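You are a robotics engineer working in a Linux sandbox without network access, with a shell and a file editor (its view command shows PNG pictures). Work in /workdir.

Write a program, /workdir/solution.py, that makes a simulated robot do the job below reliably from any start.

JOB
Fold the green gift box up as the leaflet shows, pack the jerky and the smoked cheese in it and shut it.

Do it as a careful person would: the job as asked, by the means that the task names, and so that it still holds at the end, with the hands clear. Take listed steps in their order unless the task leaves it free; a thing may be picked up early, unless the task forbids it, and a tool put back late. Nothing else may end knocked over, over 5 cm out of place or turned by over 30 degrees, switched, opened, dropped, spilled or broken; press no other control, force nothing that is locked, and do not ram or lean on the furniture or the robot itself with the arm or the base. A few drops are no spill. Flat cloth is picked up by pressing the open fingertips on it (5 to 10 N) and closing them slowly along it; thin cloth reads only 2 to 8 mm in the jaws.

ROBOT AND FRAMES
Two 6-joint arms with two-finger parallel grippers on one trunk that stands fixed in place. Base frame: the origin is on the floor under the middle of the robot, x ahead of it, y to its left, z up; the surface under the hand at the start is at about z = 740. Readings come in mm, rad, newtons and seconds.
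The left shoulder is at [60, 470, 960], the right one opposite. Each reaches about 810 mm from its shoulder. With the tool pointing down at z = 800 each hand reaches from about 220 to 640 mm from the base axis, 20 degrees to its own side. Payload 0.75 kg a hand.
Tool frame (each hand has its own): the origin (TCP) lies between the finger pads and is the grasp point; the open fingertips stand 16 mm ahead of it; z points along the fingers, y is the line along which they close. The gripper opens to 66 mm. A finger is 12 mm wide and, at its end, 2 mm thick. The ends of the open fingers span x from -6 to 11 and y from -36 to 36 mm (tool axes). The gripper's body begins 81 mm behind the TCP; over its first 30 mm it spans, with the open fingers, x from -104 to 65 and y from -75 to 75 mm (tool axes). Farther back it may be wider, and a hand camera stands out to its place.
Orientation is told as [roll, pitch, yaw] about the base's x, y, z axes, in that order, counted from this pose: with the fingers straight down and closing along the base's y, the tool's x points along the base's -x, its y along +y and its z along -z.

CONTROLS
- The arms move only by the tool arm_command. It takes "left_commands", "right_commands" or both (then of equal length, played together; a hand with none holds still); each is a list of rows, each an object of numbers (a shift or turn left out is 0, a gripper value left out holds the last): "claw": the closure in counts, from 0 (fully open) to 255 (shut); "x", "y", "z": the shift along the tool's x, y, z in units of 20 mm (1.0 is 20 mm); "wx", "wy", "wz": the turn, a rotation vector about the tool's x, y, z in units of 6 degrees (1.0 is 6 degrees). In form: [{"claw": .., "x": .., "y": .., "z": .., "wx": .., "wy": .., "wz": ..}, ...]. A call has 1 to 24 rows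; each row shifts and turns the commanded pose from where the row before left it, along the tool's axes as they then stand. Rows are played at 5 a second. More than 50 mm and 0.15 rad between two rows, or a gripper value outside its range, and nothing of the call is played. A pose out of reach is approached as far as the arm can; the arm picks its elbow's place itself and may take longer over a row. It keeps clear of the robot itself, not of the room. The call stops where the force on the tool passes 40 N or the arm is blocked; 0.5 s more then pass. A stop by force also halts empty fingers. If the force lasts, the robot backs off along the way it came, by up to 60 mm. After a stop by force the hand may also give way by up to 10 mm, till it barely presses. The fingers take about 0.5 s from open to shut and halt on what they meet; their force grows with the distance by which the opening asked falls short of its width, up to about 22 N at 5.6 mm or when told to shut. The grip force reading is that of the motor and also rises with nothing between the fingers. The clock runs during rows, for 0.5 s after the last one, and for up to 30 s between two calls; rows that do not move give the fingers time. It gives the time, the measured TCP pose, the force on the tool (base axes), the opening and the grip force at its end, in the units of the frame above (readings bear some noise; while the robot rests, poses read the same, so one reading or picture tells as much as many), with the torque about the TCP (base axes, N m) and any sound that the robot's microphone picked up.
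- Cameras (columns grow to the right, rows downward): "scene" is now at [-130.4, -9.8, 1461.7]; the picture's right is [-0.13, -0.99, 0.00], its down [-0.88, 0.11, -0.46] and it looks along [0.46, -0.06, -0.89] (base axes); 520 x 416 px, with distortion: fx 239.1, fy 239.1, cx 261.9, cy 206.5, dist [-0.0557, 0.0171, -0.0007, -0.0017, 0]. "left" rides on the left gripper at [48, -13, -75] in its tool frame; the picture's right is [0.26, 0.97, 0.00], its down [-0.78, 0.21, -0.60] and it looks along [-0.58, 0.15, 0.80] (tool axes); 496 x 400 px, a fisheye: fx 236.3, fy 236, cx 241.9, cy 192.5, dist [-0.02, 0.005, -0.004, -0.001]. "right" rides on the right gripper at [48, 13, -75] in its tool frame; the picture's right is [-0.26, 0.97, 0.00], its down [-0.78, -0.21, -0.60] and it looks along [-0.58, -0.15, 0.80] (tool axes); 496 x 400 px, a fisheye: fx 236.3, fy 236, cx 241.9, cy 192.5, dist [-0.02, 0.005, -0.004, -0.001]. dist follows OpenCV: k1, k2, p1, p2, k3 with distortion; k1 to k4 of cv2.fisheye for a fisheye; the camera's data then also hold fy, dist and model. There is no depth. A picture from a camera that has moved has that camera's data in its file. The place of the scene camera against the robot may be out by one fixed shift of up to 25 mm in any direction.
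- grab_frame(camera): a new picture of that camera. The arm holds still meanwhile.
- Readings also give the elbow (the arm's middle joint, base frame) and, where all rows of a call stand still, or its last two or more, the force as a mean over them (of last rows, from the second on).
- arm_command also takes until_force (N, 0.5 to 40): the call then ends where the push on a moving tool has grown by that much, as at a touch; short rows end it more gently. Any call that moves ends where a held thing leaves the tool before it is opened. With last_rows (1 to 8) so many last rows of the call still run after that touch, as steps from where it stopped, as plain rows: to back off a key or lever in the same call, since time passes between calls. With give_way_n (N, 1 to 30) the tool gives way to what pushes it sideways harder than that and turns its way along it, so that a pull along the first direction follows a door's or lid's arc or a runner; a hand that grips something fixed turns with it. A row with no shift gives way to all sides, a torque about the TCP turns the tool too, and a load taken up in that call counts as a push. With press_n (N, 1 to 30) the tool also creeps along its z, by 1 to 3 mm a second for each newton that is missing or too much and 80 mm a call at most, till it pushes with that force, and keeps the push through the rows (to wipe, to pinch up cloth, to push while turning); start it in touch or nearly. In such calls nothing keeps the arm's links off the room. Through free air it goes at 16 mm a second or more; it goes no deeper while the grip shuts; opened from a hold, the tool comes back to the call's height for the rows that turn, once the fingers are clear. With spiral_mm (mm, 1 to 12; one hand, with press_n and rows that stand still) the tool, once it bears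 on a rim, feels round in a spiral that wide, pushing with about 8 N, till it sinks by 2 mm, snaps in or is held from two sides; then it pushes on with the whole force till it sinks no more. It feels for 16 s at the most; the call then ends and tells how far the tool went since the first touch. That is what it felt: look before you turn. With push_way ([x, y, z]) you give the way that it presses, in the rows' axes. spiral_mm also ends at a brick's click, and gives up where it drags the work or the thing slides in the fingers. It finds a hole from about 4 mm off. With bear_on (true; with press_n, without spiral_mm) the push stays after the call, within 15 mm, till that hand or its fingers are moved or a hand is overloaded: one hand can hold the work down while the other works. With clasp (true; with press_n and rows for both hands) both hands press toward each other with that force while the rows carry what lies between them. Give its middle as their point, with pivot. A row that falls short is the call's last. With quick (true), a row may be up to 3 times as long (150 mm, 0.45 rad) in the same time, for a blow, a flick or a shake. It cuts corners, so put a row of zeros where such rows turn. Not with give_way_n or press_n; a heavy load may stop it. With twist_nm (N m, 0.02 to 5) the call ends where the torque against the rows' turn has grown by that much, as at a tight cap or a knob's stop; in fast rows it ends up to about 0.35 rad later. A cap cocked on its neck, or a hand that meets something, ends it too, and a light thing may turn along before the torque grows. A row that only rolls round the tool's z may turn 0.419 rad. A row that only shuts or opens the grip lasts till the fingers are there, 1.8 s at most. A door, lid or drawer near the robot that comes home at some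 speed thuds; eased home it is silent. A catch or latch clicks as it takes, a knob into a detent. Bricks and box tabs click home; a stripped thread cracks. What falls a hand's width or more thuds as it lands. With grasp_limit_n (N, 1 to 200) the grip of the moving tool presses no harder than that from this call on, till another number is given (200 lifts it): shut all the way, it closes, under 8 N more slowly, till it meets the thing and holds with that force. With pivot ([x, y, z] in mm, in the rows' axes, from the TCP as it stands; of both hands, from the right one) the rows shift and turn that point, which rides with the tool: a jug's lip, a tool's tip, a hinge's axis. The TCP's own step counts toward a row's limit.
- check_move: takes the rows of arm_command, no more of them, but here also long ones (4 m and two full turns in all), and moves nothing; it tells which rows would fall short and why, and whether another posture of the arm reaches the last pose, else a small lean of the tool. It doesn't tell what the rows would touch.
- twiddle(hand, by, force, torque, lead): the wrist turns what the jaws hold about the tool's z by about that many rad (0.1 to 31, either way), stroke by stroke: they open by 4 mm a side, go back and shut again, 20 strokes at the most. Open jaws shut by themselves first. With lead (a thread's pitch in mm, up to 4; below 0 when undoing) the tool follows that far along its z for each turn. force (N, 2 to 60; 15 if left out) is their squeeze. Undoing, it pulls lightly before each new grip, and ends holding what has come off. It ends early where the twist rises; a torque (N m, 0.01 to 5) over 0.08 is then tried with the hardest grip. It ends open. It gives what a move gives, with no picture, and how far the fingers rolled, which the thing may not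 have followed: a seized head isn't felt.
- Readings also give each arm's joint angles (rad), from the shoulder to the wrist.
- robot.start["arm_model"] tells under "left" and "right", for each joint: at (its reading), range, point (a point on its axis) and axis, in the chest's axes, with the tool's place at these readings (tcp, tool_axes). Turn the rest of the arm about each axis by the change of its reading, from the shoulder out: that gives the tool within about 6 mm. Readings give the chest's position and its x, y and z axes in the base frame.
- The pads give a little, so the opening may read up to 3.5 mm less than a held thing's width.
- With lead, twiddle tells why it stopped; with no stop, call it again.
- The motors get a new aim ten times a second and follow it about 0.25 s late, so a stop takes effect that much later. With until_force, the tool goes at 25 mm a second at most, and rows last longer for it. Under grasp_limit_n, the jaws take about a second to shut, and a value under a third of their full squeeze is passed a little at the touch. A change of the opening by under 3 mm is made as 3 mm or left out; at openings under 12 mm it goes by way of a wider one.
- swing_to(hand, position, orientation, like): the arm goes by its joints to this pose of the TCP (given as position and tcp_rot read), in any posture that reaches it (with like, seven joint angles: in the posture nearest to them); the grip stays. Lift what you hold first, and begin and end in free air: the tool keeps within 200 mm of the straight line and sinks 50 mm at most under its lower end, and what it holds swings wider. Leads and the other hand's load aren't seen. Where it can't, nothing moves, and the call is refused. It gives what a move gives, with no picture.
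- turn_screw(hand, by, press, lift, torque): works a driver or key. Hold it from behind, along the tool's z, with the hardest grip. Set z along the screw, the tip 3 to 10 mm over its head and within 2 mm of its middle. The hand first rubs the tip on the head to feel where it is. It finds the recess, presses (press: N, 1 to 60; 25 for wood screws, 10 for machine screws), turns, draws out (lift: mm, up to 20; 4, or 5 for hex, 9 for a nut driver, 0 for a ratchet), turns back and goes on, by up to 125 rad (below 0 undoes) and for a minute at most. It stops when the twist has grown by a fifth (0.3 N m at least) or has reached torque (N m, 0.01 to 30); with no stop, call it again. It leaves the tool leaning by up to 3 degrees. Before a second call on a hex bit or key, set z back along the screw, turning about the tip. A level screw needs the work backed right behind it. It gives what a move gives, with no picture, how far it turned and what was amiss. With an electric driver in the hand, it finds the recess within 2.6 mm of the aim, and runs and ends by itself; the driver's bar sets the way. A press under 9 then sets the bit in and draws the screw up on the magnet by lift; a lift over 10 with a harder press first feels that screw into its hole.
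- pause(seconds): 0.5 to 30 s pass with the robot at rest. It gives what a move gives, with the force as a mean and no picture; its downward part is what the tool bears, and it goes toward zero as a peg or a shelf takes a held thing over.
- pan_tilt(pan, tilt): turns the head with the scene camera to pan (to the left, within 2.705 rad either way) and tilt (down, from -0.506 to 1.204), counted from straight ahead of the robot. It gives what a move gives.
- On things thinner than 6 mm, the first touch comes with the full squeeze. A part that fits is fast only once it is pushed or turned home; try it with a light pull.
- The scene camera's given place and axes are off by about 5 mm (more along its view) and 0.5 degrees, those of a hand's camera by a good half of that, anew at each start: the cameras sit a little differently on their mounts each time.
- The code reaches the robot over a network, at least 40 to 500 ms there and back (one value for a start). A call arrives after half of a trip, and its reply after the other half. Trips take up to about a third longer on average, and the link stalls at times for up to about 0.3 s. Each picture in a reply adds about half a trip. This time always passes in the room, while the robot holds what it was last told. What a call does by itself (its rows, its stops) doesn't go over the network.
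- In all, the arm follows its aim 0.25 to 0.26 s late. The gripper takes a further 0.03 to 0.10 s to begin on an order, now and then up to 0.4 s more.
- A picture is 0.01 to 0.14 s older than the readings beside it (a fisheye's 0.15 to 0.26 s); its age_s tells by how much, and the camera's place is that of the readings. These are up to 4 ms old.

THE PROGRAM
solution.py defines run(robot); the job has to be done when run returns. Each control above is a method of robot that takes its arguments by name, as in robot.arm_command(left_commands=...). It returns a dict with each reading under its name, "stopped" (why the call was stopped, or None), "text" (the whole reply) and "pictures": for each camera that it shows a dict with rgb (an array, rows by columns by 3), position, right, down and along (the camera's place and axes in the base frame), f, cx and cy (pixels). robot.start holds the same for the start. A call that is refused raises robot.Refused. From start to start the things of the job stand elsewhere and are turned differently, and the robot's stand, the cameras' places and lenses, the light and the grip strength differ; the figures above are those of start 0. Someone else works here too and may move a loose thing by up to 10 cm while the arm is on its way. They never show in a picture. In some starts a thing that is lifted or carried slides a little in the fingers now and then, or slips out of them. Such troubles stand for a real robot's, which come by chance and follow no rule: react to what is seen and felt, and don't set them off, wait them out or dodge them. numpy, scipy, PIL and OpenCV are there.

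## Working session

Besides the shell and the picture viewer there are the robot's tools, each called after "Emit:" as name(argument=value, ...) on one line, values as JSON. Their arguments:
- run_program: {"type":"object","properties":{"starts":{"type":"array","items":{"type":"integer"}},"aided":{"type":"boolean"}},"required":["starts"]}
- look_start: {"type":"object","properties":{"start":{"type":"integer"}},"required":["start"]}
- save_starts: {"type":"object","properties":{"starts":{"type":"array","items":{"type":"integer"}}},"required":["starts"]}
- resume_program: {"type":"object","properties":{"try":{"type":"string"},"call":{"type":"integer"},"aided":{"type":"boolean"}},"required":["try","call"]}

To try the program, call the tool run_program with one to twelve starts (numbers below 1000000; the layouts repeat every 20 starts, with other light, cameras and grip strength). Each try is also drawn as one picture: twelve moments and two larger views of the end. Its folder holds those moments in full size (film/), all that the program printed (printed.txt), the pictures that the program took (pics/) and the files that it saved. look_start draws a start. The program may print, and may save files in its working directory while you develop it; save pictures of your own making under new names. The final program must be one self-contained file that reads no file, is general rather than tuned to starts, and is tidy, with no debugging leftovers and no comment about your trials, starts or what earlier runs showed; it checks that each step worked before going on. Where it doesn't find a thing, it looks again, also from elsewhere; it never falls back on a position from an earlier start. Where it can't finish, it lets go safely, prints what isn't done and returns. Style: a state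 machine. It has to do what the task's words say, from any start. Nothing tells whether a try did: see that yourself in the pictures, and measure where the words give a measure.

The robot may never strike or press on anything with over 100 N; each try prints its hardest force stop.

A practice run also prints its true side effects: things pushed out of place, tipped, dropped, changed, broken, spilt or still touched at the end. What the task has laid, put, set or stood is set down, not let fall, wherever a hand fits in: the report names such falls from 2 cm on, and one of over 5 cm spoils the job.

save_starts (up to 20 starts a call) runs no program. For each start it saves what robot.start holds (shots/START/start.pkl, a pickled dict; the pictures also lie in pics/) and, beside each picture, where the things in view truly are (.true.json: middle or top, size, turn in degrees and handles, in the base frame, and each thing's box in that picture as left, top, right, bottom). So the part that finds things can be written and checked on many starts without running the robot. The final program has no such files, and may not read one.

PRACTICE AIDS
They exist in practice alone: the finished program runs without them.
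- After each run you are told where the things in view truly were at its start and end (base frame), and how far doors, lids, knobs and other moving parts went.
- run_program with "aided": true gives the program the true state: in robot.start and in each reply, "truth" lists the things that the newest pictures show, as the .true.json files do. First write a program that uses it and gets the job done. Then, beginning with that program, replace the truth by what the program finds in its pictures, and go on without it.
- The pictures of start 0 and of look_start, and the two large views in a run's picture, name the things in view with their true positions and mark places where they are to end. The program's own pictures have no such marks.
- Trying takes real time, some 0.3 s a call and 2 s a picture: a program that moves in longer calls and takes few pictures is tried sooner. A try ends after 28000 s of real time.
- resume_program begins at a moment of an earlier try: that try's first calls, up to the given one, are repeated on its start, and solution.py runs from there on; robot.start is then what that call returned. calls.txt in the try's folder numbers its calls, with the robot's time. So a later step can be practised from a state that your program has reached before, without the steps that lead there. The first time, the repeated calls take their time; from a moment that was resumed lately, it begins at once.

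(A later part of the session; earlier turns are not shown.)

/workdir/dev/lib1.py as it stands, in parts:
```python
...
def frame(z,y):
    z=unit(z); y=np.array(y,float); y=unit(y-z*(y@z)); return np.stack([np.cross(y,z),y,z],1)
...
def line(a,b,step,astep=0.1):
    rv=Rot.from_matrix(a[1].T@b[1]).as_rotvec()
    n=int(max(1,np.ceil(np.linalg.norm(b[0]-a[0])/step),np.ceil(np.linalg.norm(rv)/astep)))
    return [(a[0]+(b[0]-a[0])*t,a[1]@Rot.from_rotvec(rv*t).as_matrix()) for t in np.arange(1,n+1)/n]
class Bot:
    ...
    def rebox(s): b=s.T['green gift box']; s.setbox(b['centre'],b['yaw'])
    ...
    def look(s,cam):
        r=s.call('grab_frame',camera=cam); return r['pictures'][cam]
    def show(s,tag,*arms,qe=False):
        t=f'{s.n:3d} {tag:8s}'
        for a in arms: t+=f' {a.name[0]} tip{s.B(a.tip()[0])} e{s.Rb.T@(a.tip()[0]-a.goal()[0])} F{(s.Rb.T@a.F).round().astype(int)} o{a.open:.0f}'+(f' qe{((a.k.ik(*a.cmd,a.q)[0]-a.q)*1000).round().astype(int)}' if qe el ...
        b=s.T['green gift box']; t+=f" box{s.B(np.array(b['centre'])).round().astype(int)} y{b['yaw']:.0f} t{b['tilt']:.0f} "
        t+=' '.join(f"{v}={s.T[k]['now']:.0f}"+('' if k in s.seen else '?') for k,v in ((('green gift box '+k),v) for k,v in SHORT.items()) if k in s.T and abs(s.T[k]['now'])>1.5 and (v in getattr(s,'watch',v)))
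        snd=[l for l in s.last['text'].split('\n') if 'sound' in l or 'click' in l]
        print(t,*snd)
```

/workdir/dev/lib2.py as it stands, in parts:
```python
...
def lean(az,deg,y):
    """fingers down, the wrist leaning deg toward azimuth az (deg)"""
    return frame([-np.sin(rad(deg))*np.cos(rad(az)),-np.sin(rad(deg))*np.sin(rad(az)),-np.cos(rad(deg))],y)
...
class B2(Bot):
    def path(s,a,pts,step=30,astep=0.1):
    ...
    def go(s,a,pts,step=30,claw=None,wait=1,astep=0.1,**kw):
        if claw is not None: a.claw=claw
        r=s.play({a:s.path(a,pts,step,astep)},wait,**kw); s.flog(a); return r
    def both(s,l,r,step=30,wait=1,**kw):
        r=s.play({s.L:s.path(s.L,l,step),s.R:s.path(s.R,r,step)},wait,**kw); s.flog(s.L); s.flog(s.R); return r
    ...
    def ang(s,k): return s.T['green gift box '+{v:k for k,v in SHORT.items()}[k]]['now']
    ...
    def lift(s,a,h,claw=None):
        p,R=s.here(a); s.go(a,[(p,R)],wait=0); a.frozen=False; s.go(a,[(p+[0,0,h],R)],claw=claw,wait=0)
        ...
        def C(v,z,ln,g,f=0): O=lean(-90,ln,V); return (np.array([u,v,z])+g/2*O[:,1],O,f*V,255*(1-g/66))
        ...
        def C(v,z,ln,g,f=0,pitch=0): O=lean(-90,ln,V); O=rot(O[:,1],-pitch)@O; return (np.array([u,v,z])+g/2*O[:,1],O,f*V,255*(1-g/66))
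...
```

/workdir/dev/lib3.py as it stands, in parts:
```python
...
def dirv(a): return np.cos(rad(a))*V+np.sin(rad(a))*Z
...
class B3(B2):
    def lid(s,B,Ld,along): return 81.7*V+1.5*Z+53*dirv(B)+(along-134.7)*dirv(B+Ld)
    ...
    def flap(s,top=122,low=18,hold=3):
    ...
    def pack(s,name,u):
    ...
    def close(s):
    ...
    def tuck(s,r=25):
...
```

Emit:
resume_program(try="046_start0", call=222, aided=true)

```text
start 0: the program ran to its end; ended at 600 s after 66 calls; force stops 0; side effects: none; picture: runs/047_start0/film.png
truly, at the start (base frame, mm): green gift box middle [338.0, 16.0, 741.0], turned 1.0 degrees; jerky middle [381.0, -315.0, 750.0], turned 174.0 degrees; green gift box inside top [338.0, 17.0, 743.0], turned 1.0 degrees; smoked cheese middle [466.0, -228.0, 751.0], turned 161.0 degrees; green gift box left side middle [224.0, 14.0, 741.0], turned to -0.0 degrees (shut 90.0, open 0.0); green gift box back wall middle [336.0, 124.0, 741.0], turned to -0.0 degrees (shut 90.0, open 0.0); green gift box left back ear middle [223.0, 122.0, 741.0], turned to 0.0 degrees (shut 90.0, open 0.0); green gift box front wall middle [339.0, -93.0, 741.0], turned to -0.0 degrees (shut 90.0, open 0.0); green gift box left front ear middle [226.0, -93.0, 741.0], turned to -0.0 degrees (shut 90.0, open 0.0); condenser middle [408.0, -513.0, 748.0], turned -90.0 degrees; green gift box wall top middle [340.0, -122.0, 741.0], turned to -0.0 degrees (shut 90.0, open 0.0); breaker points middle [333.0, -513.0, 748.0], turned -90.0 degrees; green gift box right side middle [451.0, 17.0, 741.0], turned to -0.0 degrees (shut 90.0, open 0.0); green gift box inner wall middle [340.0, -152.0, 741.0], turned to -0.0 degrees (shut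 90.0, open 0.0); green gift box right back ear middle [449.0, 125.0, 741.0], turned to 0.0 degrees (shut 90.0, open 0.0); green gift box right front ear middle [452.0, -90.0, 741.0], turned to -0.0 degrees (shut 90.0, open 0.0)
truly, at the end (base frame, mm): green gift box back wall middle [348.0, 61.0, 768.0], turned to 88.9 degrees (shut 90.0, open 0.0); green gift box wall top middle [347.0, -99.0, 795.0], turned to 84.1 degrees (shut 90.0, open 0.0); green gift box lid middle [347.0, -15.0, 791.0], turned to 93.4 degrees (shut 90.0, open 0.0); green gift box left back ear middle [290.0, 58.0, 768.0], turned to 89.5 degrees (shut 90.0, open 0.0); green gift box inner wall middle [347.0, -95.0, 769.0], turned to 95.1 degrees (shut 90.0, open 0.0); green gift box front wall middle [347.0, -103.0, 768.0], turned to 89.5 degrees (shut 90.0, open 0.0); green gift box lid flap middle [347.0, -91.0, 766.0], turned to 86.6 degrees (shut 90.0, open 0.0); green gift box left lid wing middle [265.0, -17.0, 771.0], turned to 88.1 degrees (shut 90.0, open 0.0); green gift box left side middle [261.0, -21.0, 768.0], turned to 89.7 degrees (shut 90.0, open 0.0); green gift box right side middle [434.0, -21.0, 768.0], turned to 89.7 degrees (shut 90.0, open 0.0); gift box leaflet middle [598.0, 36.0, 873.0], turned -91.0 degrees; breaker points middle [333.0, -513.0, 748.0], turned -90.0 degrees; condenser middle [408.0, -513.0, 748.0], turned -90.0 degrees
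truly, parts that move: green gift box left side turns from 90 (shut) to 0 (open) degrees: -0 at the start, -0 to 89.7 on the way, 89.7 at the end; green gift box back wall turns from 90 (shut) to 0 (open) degrees: -0 at the start, -0 to 90.5 on the way, 88.9 at the end; green gift box left back ear turns from 90 (shut) to 0 (open) degrees: 0 at the start, 0 to 90.1 on the way, 89.5 at the end; green gift box front wall turns from 90 (shut) to 0 (open) degrees: -0 at the start, -0 to 90.4 on the way, 89.5 at the end; green gift box left front ear turns from 90 (shut) to 0 (open) degrees: -0 at the start, -0 to 90 on the way, 89.6 at the end; green gift box wall top turns from 90 (shut) to 0 (open) degrees: -0 at the start, -0 to 87.8 on the way, 84.1 at the end; green gift box right side turns from 90 (shut) to 0 (open) degrees: -0 at the start, -0 to 89.7 on the way, 89.7 at the end; green gift box inner wall turns from 90 (shut) to 0 (open) degrees: -0 at the start, -0 to 95.1 on the way, 95.1 at the end
68
261 under    l tip[ -2.2 227.9  54.1] e[-2.2 -1.1 -0.9] F[-5  2  6] o66 box[0 0 1] y0 t0 B=37 Lw=87 Rw=86 Fl=68
262 upright  l tip[-1.9 98.4 96.5] e[-1.9 -2.7 -0. ] F[-5  6  2] o66 r tip[  1.8 -75.7  18. ] e[ 0.8 -2.4  2. ] F[-1 -1 17] o8 box[0 0 1] y0 t0 B=90 Lid=8 Lw=87 Rw=86 Fl=68?
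MARK upright 262
263 lean     l tip[-2.6 97.7 96.4] e[-2.6 -3.5 -0.1] F[-4  5  3] o66 r tip[ -4.8 -69.1  46.7] e[-4.8  4.2  0.3] F[ 5  5 -4] o26 box[-2  0  1] y0 t0 B=90 Lid=9 Lw=87 Rw=86 Fl=68?
264 fold     l tip[-4.4 71.6 84.5] e[-4.4 -6.3  1.7] F[-4  8  4] o66 r tip[ -4.8 -69.2  46.8] e[-4.8  4.1  0.5] F[ 6  6 -5] o25 box[-2  0  1] y0 t0 B=90 Lid=37 Lw=87 Rw=86 Fl=68
266 wings    l tip[ 0.4 66.3 84.7] e[ 0.4 -5.3  9.8] F[-8 16 15] o66 r tip[  0.5 -75.8  45.5] e[ 0.5 -2.5 -0.9] F[ 5  0 -6] o25 box[ 3 -4  1] y0 t0 B=90 Lid=39 Lw=87 Rw=86 Fl=67
MARK wings 267
269 low      l tip[-3.4 57.3 57.4] e[-3.4 -4.2  0. ] F[-4  5  6] o66 r tip[   0.9 -126.3   74.6] e[ 0.9 -1.3 -0.4] F[1 1 3] o0 box[ 3 -5  1] y0 t0 B=90 Lid=66 Lw=87 Rw=87 Fl=55
MARK low 270
271 at flap  l tip[-3.4 57.  57. ] e[-3.4 -4.5 -0.4] F[-3  4  5] o66 r tip[  0.3 -81.5  95.9] e[ 0.3 -1.7 -0.3] F[-6 -6  5] o0 box[ 3 -5  1] y0 t0 B=90 Lid=67 Lw=87 Rw=87 Fl=70
272 tucked   l tip[-6.1 54.2 57. ] e[-6.1 -7.2 -0.4] F[-4 10  6] o65 r tip[ -7.7 -54.3  90.5] e[-7.7  6.7  3.8] F[ -4 -11   3] o0 box[ 2 -5  1] y0 t0 B=87 Lid=73 Lw=88 Rw=88 Fl=136
274 in       l tip[-5.7 52.2 51.9] e[-5.7 -6.4  2.2] F[-4  9 10] o66 r tip[-12.5 -54.4  70.1] e[-12.5  13.8   6.3] F[2 0 3] o0 box[ 2 -5  1] y0 t0 B=89 Lid=76 Lw=88 Rw=88 Fl=134
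MARK in 275
276 let go   l tip[-6.1 53.6 46.5] e[-6.1 -5.1 -3.2] F[-2  2  6] o66 r tip[   0.8 -107.    66.3] e[ 0.8 -0.8  0.3] F[ 4  5 -7] o0 box[ 2 -5  1] y0 t0 B=87 Lid=83 Lw=88 Rw=88 Fl=93
277 shut     l tip[-6.7 53.5 34.6] e[-6.7 -3.2 -3.5] F[-5  5 14] o66 box[ 2 -5  1] y0 t0 B=89 Lid=94 Lw=88 Rw=88 Fl=86
281 press    l tip[-6.7 53.  34.8] e[-6.7 -3.7 -3.3] F[-4  5 14] o66 r tip[ -4.9 -65.5  50.6] e[-4.9 -3.5 -6.4] F[1 1 3] o0 box[ 2 -5  1] y0 t0 B=90 Lid=93 Lw=88 Rw=88 Fl=87
282 press    l tip[-6.5 52.7 34.8] e[-6.5 -4.  -3.3] F[-3  3 13] o66 r tip[ -5.1 -65.7  50. ] e[-5.1 -3.7 -6. ] F[-1 -1 13] o0 box[ 2 -5  1] y0 t0 B=90 Lid=93 Lw=88 Rw=88 Fl=88
MARK pressed 282
284 off      l tip[-4.9 51.9 75.6] e[-4.9 -4.8 -2.5] F[ 0  0 -6] o66 box[ 2 -5  1] y0 t0 B=90 Lid=92 Lw=88 Rw=88 Fl=88
287 off      r tip[ -0.4 -60.6 106.2] e[-0.4  1.4  0.2] F[-1 -1 -6] o0 box[ 2 -5  1] y0 t0 B=89 Lid=93 Lw=88 Rw=88 Fl=87
```

```bash
cd /workdir
grep -n "click" runs/047_start0/printed.txt | head; head -32 runs/047_start0/printed.txt | cut -c1-200; python3 dev/mont.py 047 : 3 0.85
```

```text
224 flap     l tip[ -1.6 258.9 128.6] e[-1.6 -2.3  0.1] F[1 1 4] o50 box[0 0 1] y0 t0 B=38? Lid=-2 Lw=87 Rw=86
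225 pinch    l tip[ -2.8 258.8 127. ] e[-2.8 -2.4 -1.5] F[1 1 2] o2 box[0 0 1] y0 t0 B=38? Lid=-2 Lw=87 Rw=86 Fl=-4
227 turn     l tip[ -1.2 270.9  70.6] e[-1.2  1.6  2.4] F[-6  9  4] o2 r tip[ 10.5 -75.1  15.3] e[ 0.5  1.2 -0.7] F[ 0  0 16] o8 box[0 0 1] y0 t0 B=38? Lw=87 Rw=86 Fl=121
229 open     l tip[ -1.8 232.4 182.8] e[-1.8 -2.3 -1.1] F[ 0  0 -4] o24 box[0 0 1] y0 t0 B=38? Lw=87 Rw=86 Fl=68
MARK flap 234
236 food     r tip[ 122.  -216.7    7.3] e[2.  0.3 0.3] F[1 2 3] o66 box[0 0 1] y0 t0 B=30? Lw=87 Rw=86 Fl=68
237 grip     r tip[ 121.5 -217.5    5.9] e[ 1.6 -0.5 -1.1] F[1 1 3] o44 box[0 0 1] y0 t0 B=30? Lw=87 Rw=86 Fl=68
238 lifted   r tip[ 120.3 -218.1   93.7] e[ 0.3 -1.1 -3.3] F[ 0  0 -7] o44 box[0 0 1] y0 t0 B=30? Lw=87 Rw=86 Fl=68
242 set      r tip[31.1 -1.2  8.2] e[-0.9 -1.2 -2.3] F[3 4 5] o44 box[0 0 1] y0 t0 B=30 Lw=87? Rw=86? Fl=68
{'name': 'smoked cheese', 'centre': [377.0, -16.0, 754.0], 'size': [100.0, 44.0, 22.0], 'yaw': -90.0, 'tilt': 0, 'foot_top_z': [743.0, 765.0]}
244 out      r tip[ 31.3  -1.  100.6] e[-0.7 -1.   0.1] F[ 0 -1 -5] o53 box[0 0 1] y0 t0 B=30 Lw=87? Rw=86 Fl=68
{'name': 'smoked cheese', 'centre': [377.0, -16.0, 754.0], 'size': [100.0, 44.0, 22.0], 'yaw': -90.0, 'tilt': 0, 'foot_top_z': [743.0, 765.0]}
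246 food     r tip[  36.3 -305.1    7.5] e[ 1.3 -1.1  0.5] F[2 0 3] o66 box[0 0 1] y0 t0 B=30? Lw=87 Rw=86 Fl=68
247 grip     r tip[  34.6 -305.4    6.6] e[-0.4 -1.4 -0.4] F[-1 -1  3] o50 box[0 0 1] y0 t0 B=30? Lw=87 Rw=86 Fl=68
248 lifted   r tip[  34.1 -305.3   94.5] e[-0.9 -1.3 -2.5] F[-1 -1 -7] o50 box[0 0 1] y0 t0 B=30? Lw=87 Rw=86 Fl=68
252 set      r tip[-31.8  -2.7   9.5] e[-1.8 -2.7 -1. ] F[-3 -4  6] o50 box[0 0 1] y0 t0 B=30 Lw=87? Rw=86? Fl=68
{'name': 'jerky', 'centre': [314.0, -15.0, 753.0], 'size': [112.0, 50.0, 20.0], 'yaw': -89.0, 'tilt': 0, 'foot_top_z': [743.0, 763.0]}
254 out      r tip[-30.4  -0.3 101. ] e[-0.4 -0.3  0.5] F[ 0 -1 -5] o59 box[0 0 1] y0 t0 B=30 Lw=87 Rw=86? Fl=68
{'name': 'jerky', 'centre': [314.0, -15.0, 753.0], 'size': [112.0, 50.0, 20.0], 'yaw': -89.0, 'tilt': 0, 'foot_top_z': [743.0, 763.0]}
MARK packed 255
259 clamp    r tip[  0.6 -80.8  18. ] e[ 0.6 -2.5  2. ] F[-1 -1 16] o8 box[-1 -5  1] y0 t0 B=30 Lw=87? Rw=86? Fl=68
261 under    l tip[ -2.2 227.9  54.1] e[-2.2 -1.1 -0.9] F[-5  2  6] o66 box[0 0 1] y0 t0 B=37 Lw=87 Rw=86 Fl=68
262 upright  l tip[-1.9 98.4 96.5] e[-1.9 -2.7 -0. ] F[-5  6  2] o66 r tip[  1.8 -75.7  18. ] e[ 0.8 -2.4  2. ] F[-1 -1 17] o8 box[0 0 1] y0 t0 B=90 Lid=8 Lw=87 Rw=86 Fl=68?
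MARK upright 262
263 lean     l tip[-2.6 97.7 96.4] e[-2.6 -3.5 -0.1] F[-4  5  3] o66 r tip[ -4.8 -69.1  46.7] e[-4.8  4.2  0.3] F[ 5  5 -4] o26 box[-2  0  1] y0 t0 B=90 Lid=9 Lw=87 Rw=86 Fl=68?
264 fold     l tip[-4.4 71.6 84.5] e[-4.4 -6.3  1.7] F[-4  8  4] o66 r tip[ -4.8 -69.2  46.8] e[-4.8  4.1  0.5] F[ 6  6 -5] o25 box[-2  0  1] y0 t0 B=90 Lid=37 Lw=87 Rw=86 Fl=68
266 wings    l tip[ 0.4 66.3 84.7] e[ 0.4 -5.3  9.8] F[-8 16 15] o66 r tip[  0.5 -75.8  45.5] e[ 0.5 -2.5 -0.9] F[ 5  0 -6] o25 box[ 3 -4  1] y0 t0 B=90 Lid=39 Lw=87 Rw=86 Fl=67
MARK wings 267
269 low      l tip[-3.4 57.3 57.4] e[-3.4 -4.2  0. ] F[-4  5  6] o66 r tip[   0.9 -126.3   74.6] e[ 0.9 -1.3 -0.4] F[1 1 3] o0 box[ 3 -5  1] y0 t0 B=90 Lid=66 Lw=87 Rw=87 Fl=55
MARK low 270
271 at flap  l tip[-3.4 57.  57. ] e[-3.4 -4.5 -0.4] F[-3  4  5] o66 r tip[  0.3 -81.5  95.9] e[ 0.3 -1.7 -0.3] F[-6 -6  5] o0 box[ 3 -5  1] y0 t0 B=90 Lid=67 Lw=87 Rw=87 Fl=70
272 tucked   l tip[-6.1 54.2 57. ] e[-6.1 -7.2 -0.4] F[-4 10  6] o65 r tip[ -7.7 -54.3  90.5] e[-7.7  6.7  3.8] F[ -4 -11   3] o0 box[ 2 -5  1] y0 t0 B=87 Lid=73 Lw=88 Rw=88 Fl=136
```

View /workdir/v.png

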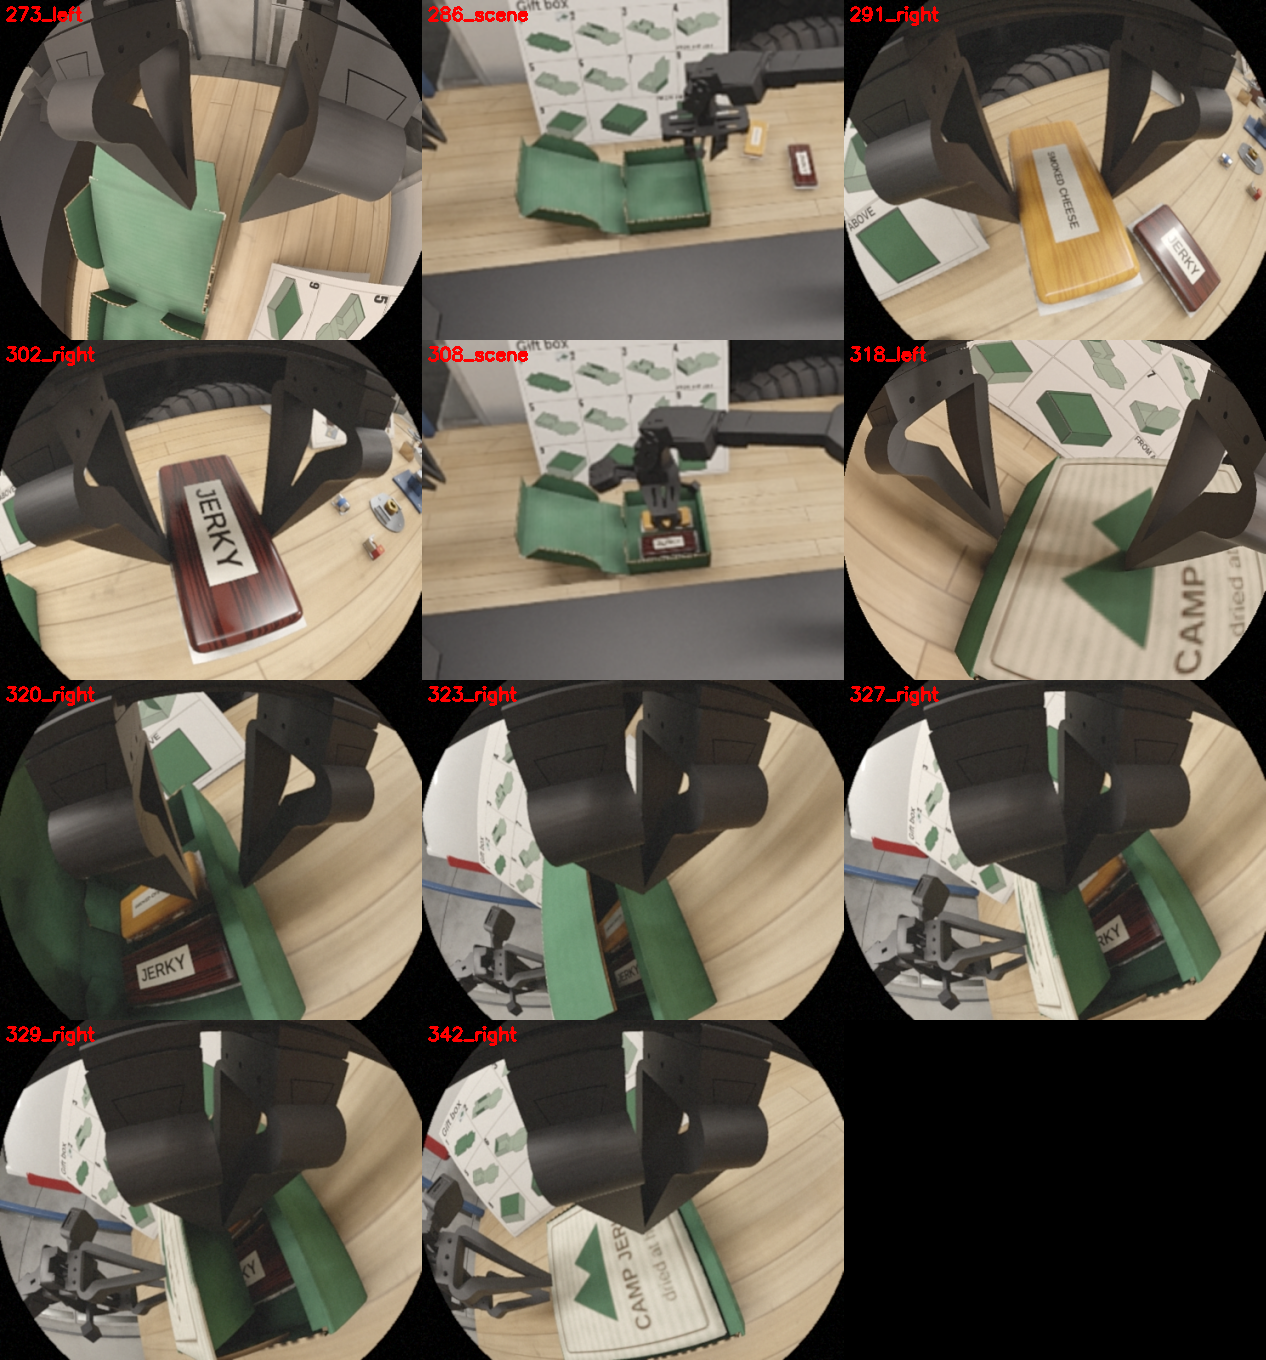

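```bash
cd /workdir; python3 - <<'E'
import json,glob,pickle,numpy as np
np.set_printoptions(precision=3,suppress=True,linewidth=200)
print(pickle.load(open('dev/cal0.pkl','rb')))
for s in range(20):
    T={}
    for f in glob.glob(f'shots/{s}/pics/*.true.json'):
        for t in json.load(open(f))['things']: T[t['name']]=t
    g=lambda k:(f"({T[k]['centre'][0]:.0f},{T[k]['centre'][1]:.0f},{T[k]['yaw']:.0f})" if k in T else 'None')
    oth=sorted([(t['centre'][1],t['centre'][0],k) for k,t in T.items() if 'centre' in t and 'gift box' not in k and k not in('jerky','smoked cheese')],reverse=True)[:2]
    r=pickle.load(open(f'shots/{s}/start.pkl','rb'))
    print(s,'z',T['green gift box']['foot_top_z'][0],'box',g('green gift box'),'J',g('jerky'),'C',g('smoked cheese'),'leaf',g('gift box leaflet'),[(k[:8],int(x),int(y)) for y,x,k in oth],np.round(r['left_position']),np.round(r['right_position']))
print(T['gift box leaflet'],T['jerky'],T['smoked cheese'],T['green gift box']['size'])
print(r.keys(), r['pictures']['left'].keys()); print(r['text'][:1500])
E
```

```text
{'left': array([-0.021, -0.003,  0.008,  0.043, -0.011,  0.029,  0.713,  1.322,  2.381, -0.   ,  0.001, -0.001, -2.492,  0.802,  0.387]), 'right': array([-0.003,  0.   ,  0.005,  0.025,  0.008,  0.04 ,  3.441,  1.863, -3.651, -0.005, -0.006,  0.001,  5.4  , -0.619,  1.642])}
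0 z 740.0 box (338,16,1) J (381,-315,174) C (466,-228,161) leaf None [('condense', 408, -513), ('breaker ', 333, -513)] [ 288.   20. 1049.] [ 395. -354. 1051.]
1 z 740.0 box (339,35,9) J (518,-200,-66) C (321,-227,83) leaf None [] [ 339.  101. 1005.] [ 364. -204. 1006.]
2 z 740.0 box (382,94,20) J (320,-180,87) C (598,-156,160) leaf None [] [381. 172. 963.] [ 365. -202.  968.]
3 z 740.0 box (334,18,-8) J (313,-262,-88) C (438,-240,173) leaf None [('condense', 408, -513), ('breaker ', 333, -513)] [ 289.    6. 1039.] [ 349. -373. 1010.]
4 z 740.0 box (378,199,-2) J (394,-148,-162) C (546,-33,-76) leaf None [('breaker ', 409, -460), ('distribu', 677, -625)] [ 335.  250. 1065.] [ 368. -658.  963.]
5 z 740.0 box (329,157,3) J (382,-124,7) C (379,-197,-177) leaf (695,254,-96) [] [414. 279. 981.] [ 280.  -67. 1056.]
6 z 740.0 box (393,84,1) J (466,-140,14) C (627,-161,-142) leaf None [] [329. 130. 989.] [ 309. -172. 1050.]
7 z 740.0 box (329,76,6) J (423,-313,-79) C (565,-160,-154) leaf None [('condense', 408, -513), ('breaker ', 333, -513)] [ 278.   80. 1046.] [ 462. -329. 1013.]
8 z 740.0 box (442,-16,12) J (332,-260,179) C (609,-287,-98) leaf None [('breaker ', 433, -513)] [ 352.   25. 1024.] [ 357. -307. 1024.]
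9 z 740.0 box (357,15,-20) J (308,-310,-88) C (414,-237,-37) leaf (654,34,-93) [] [ 351.   30. 1002.] [ 342. -309. 1053.]
10 z 740.0 box (362,168,-1) J (419,-137,114) C (544,-160,-41) leaf None [('breaker ', 459, -510), ('distribu', 552, -825)] [ 350.  228. 1022.] [ 349. -687.  996.]
11 z 740.0 box (418,87,-4) J (390,-183,19) C (534,-140,24) leaf None [('breaker ', 433, -463)] [ 274.   94. 1068.] [ 320. -149. 1005.]
12 z 740.0 box (387,146,29) J (523,-157,108) C (369,-165,170) leaf None [('distribu', 552, -825), ('distribu', 513, -980)] [383. 166. 986.] [ 417. -765.  978.]
13 z 740.0 box (321,39,-23) J (266,-216,-43) C (485,-276,18) leaf None [] [338. 102. 977.] [ 410. -296. 1015.]
14 z 740.0 box (298,-4,5) J (436,-297,106) C (262,-292,80) leaf None [] [ 354.   10. 1002.] [ 407. -428. 1073.]
15 z 740.0 box (317,232,26) J (321,-73,23) C (520,-81,135) leaf None [] [ 346.  234. 1016.] [346. -62. 980.]
16 z 740.0 box (408,60,33) J (283,-248,110) C (600,-241,132) leaf None [] [ 275.   91. 1065.] [ 354. -222. 1042.]
17 z 740.0 box (436,96,32) J (370,-135,-71) C (512,-261,23) leaf None [] [ 341.   91. 1006.] [ 318. -155. 1061.]
18 z 740.0 box (335,45,-9) J (395,-370,150) C (558,-249,-68) leaf None [('condense', 458, -563), ('breaker ', 383, -563)] [ 288.   25. 1047.] [ 386. -310. 1025.]
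19 z 740.0 box (422,92,7) J (462,-203,-70) C (619,-72,5) leaf None [] [373. 189. 991.] [ 316. -158. 1053.]Traceback (most recent call last):
  File "<stdin>", line 12, in <module>
KeyError: 'gift box leaflet'
```

```bash
cd /workdir; python3 - <<'E'
import pickle,numpy as np,cv2,sys
sys.path.insert(0,'dev'); from cam import *
r=pickle.load(open('shots/3/start.pkl','rb'))
print(list(r.keys())); print({k:(v if k!='rgb' else v.shape) for k,v in r['pictures']['left'].items()})
ims=[]
for s in range(20):
    r=pickle.load(open(f'shots/{s}/start.pkl','rb'))
    im=top(r['pictures']['scene'],150,800,-650,650,4).copy()
    for x in range(200,800,100): cv2.line(im,(0,int((800-x)/4)),(6,int((800-x)/4)),(255,0,0))
    cv2.putText(im,str(s),(8,14),0,.5,(255,0,0),2); ims.append(im[:,:,::-1])
cv2.imwrite('v.png',np.vstack([np.hstack(ims[i:i+4]) for i in range(0,20,4)]))
E
```

```text
['stopped', 'text', 'clock', 'left_position', 'left_tcp_rot', 'left_ft_force', 'left_wrist_torque', 'left_opening', 'left_grip_force', 'left_joint angles', 'left_elbow', 'right_position', 'right_tcp_rot', 'right_ft_force', 'right_wrist_torque', 'right_opening', 'right_grip_force', 'right_joint angles', 'right_elbow', 'chest position', 'chest axes', 'head pan, tilt', 'pictures', 'arm_model']
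{'position': array([ 240.5,   -8.5, 1114.1]), 'right': array([-0.2481,  0.9685,  0.0224]), 'down': array([0.7833, 0.1869, 0.5929]), 'along': array([ 0.57  ,  0.1646, -0.805 ]), 'f': 236.3, 'cx': 241.9, 'cy': 192.5, 'fy': 236.0, 'dist': array([-0.02 ,  0.005, -0.004, -0.001]), 'model': 'fisheye', 'age_s': 0.214, 'rgb': (400, 496, 3)}
```

View /workdir/v.png

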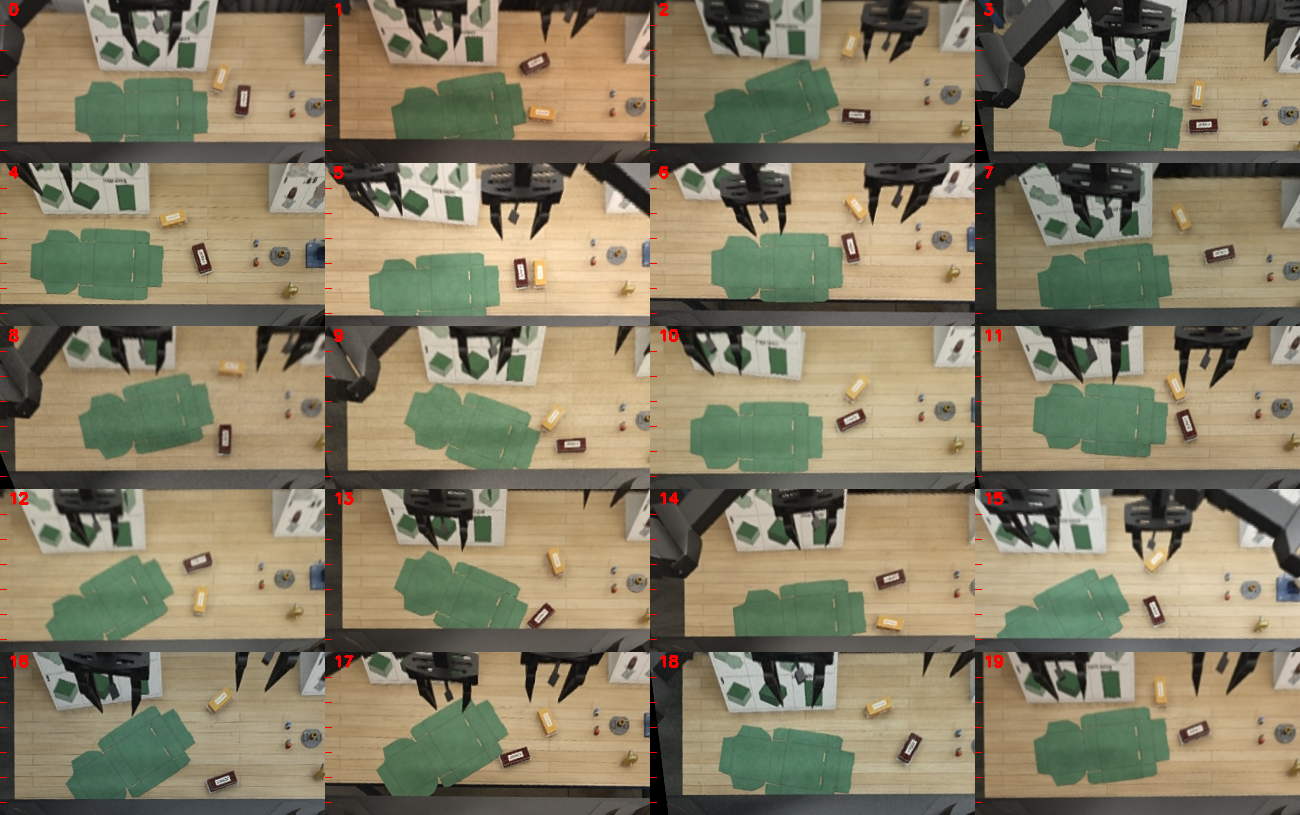

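```bash
cd /workdir; echo "047_start0 275" > dev/resume.txt
cat > solution.py <<'E'
import sys; sys.path.insert(0,'/workdir/dev')
from lib3 import *
class X(B3):
    def call(s,f,**kw):
        r=B3.call(s,f,**kw)
        if 'heard' in r.get('text',''): print('  HEARD',s.n,r['text'].split('heard')[1][:40])
        if f=='arm_command' and s.n<278: print(list(r.get('pictures',{}).keys()))
        return r
def run(robot):
    s=X(robot,pickle.load(open('/workdir/dev/cal0.pkl','rb'))); L,R=s.L,s.R; s.watch='B Lid Fl T I'.split(); s.rebox()
    def K(v,z,el,f=0*Z): O=frame(-dirv(el),-np.cross(U,dirv(el))); return (v*V+z*Z+33*O[:,1],O,f,0)
    def T(th,along,el,f=0*Z):
        p=s.lid(90,90-th,134.7+along)-2.5*np.cross(U,dirv(180-th)); return K(p[1],p[2],el,f)
    s.both([T(12,52,55,-3*Z)]*3,[s.C(0,-80,66,58,0),s.C(0,-110,75,58,0)],step=12); s.show('let go',L,R)
    O=lean(-90,30,V); s.go(R,[([0,-100,125],O),([0,-58,105],O),([0,-60,70],O,-2*Z)]); s.show('hold',R)
    s.lift(L,60); s.look('left'); s.show('Loff',R)
    for z in (66,61,58,55,52):
        s.go(R,[([0,-62,z],O,-4*Z)],step=4,wait=3); s.show('press',R)
        s.go(R,[([0,-62,z+14],O)],step=4,wait=3); s.call('pause',seconds=2); s.show('ease',R)
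    s.lift(R,50)
    for i in range(2): s.call('pause',seconds=25); s.look('right'); s.show('rest'); print(s.ang('Lid'))
E
python3 dev/dry.py | cut -c1-100
```

```text
['left', 'right', 'scene']
['left', 'right', 'scene']
75.6
75.6
```

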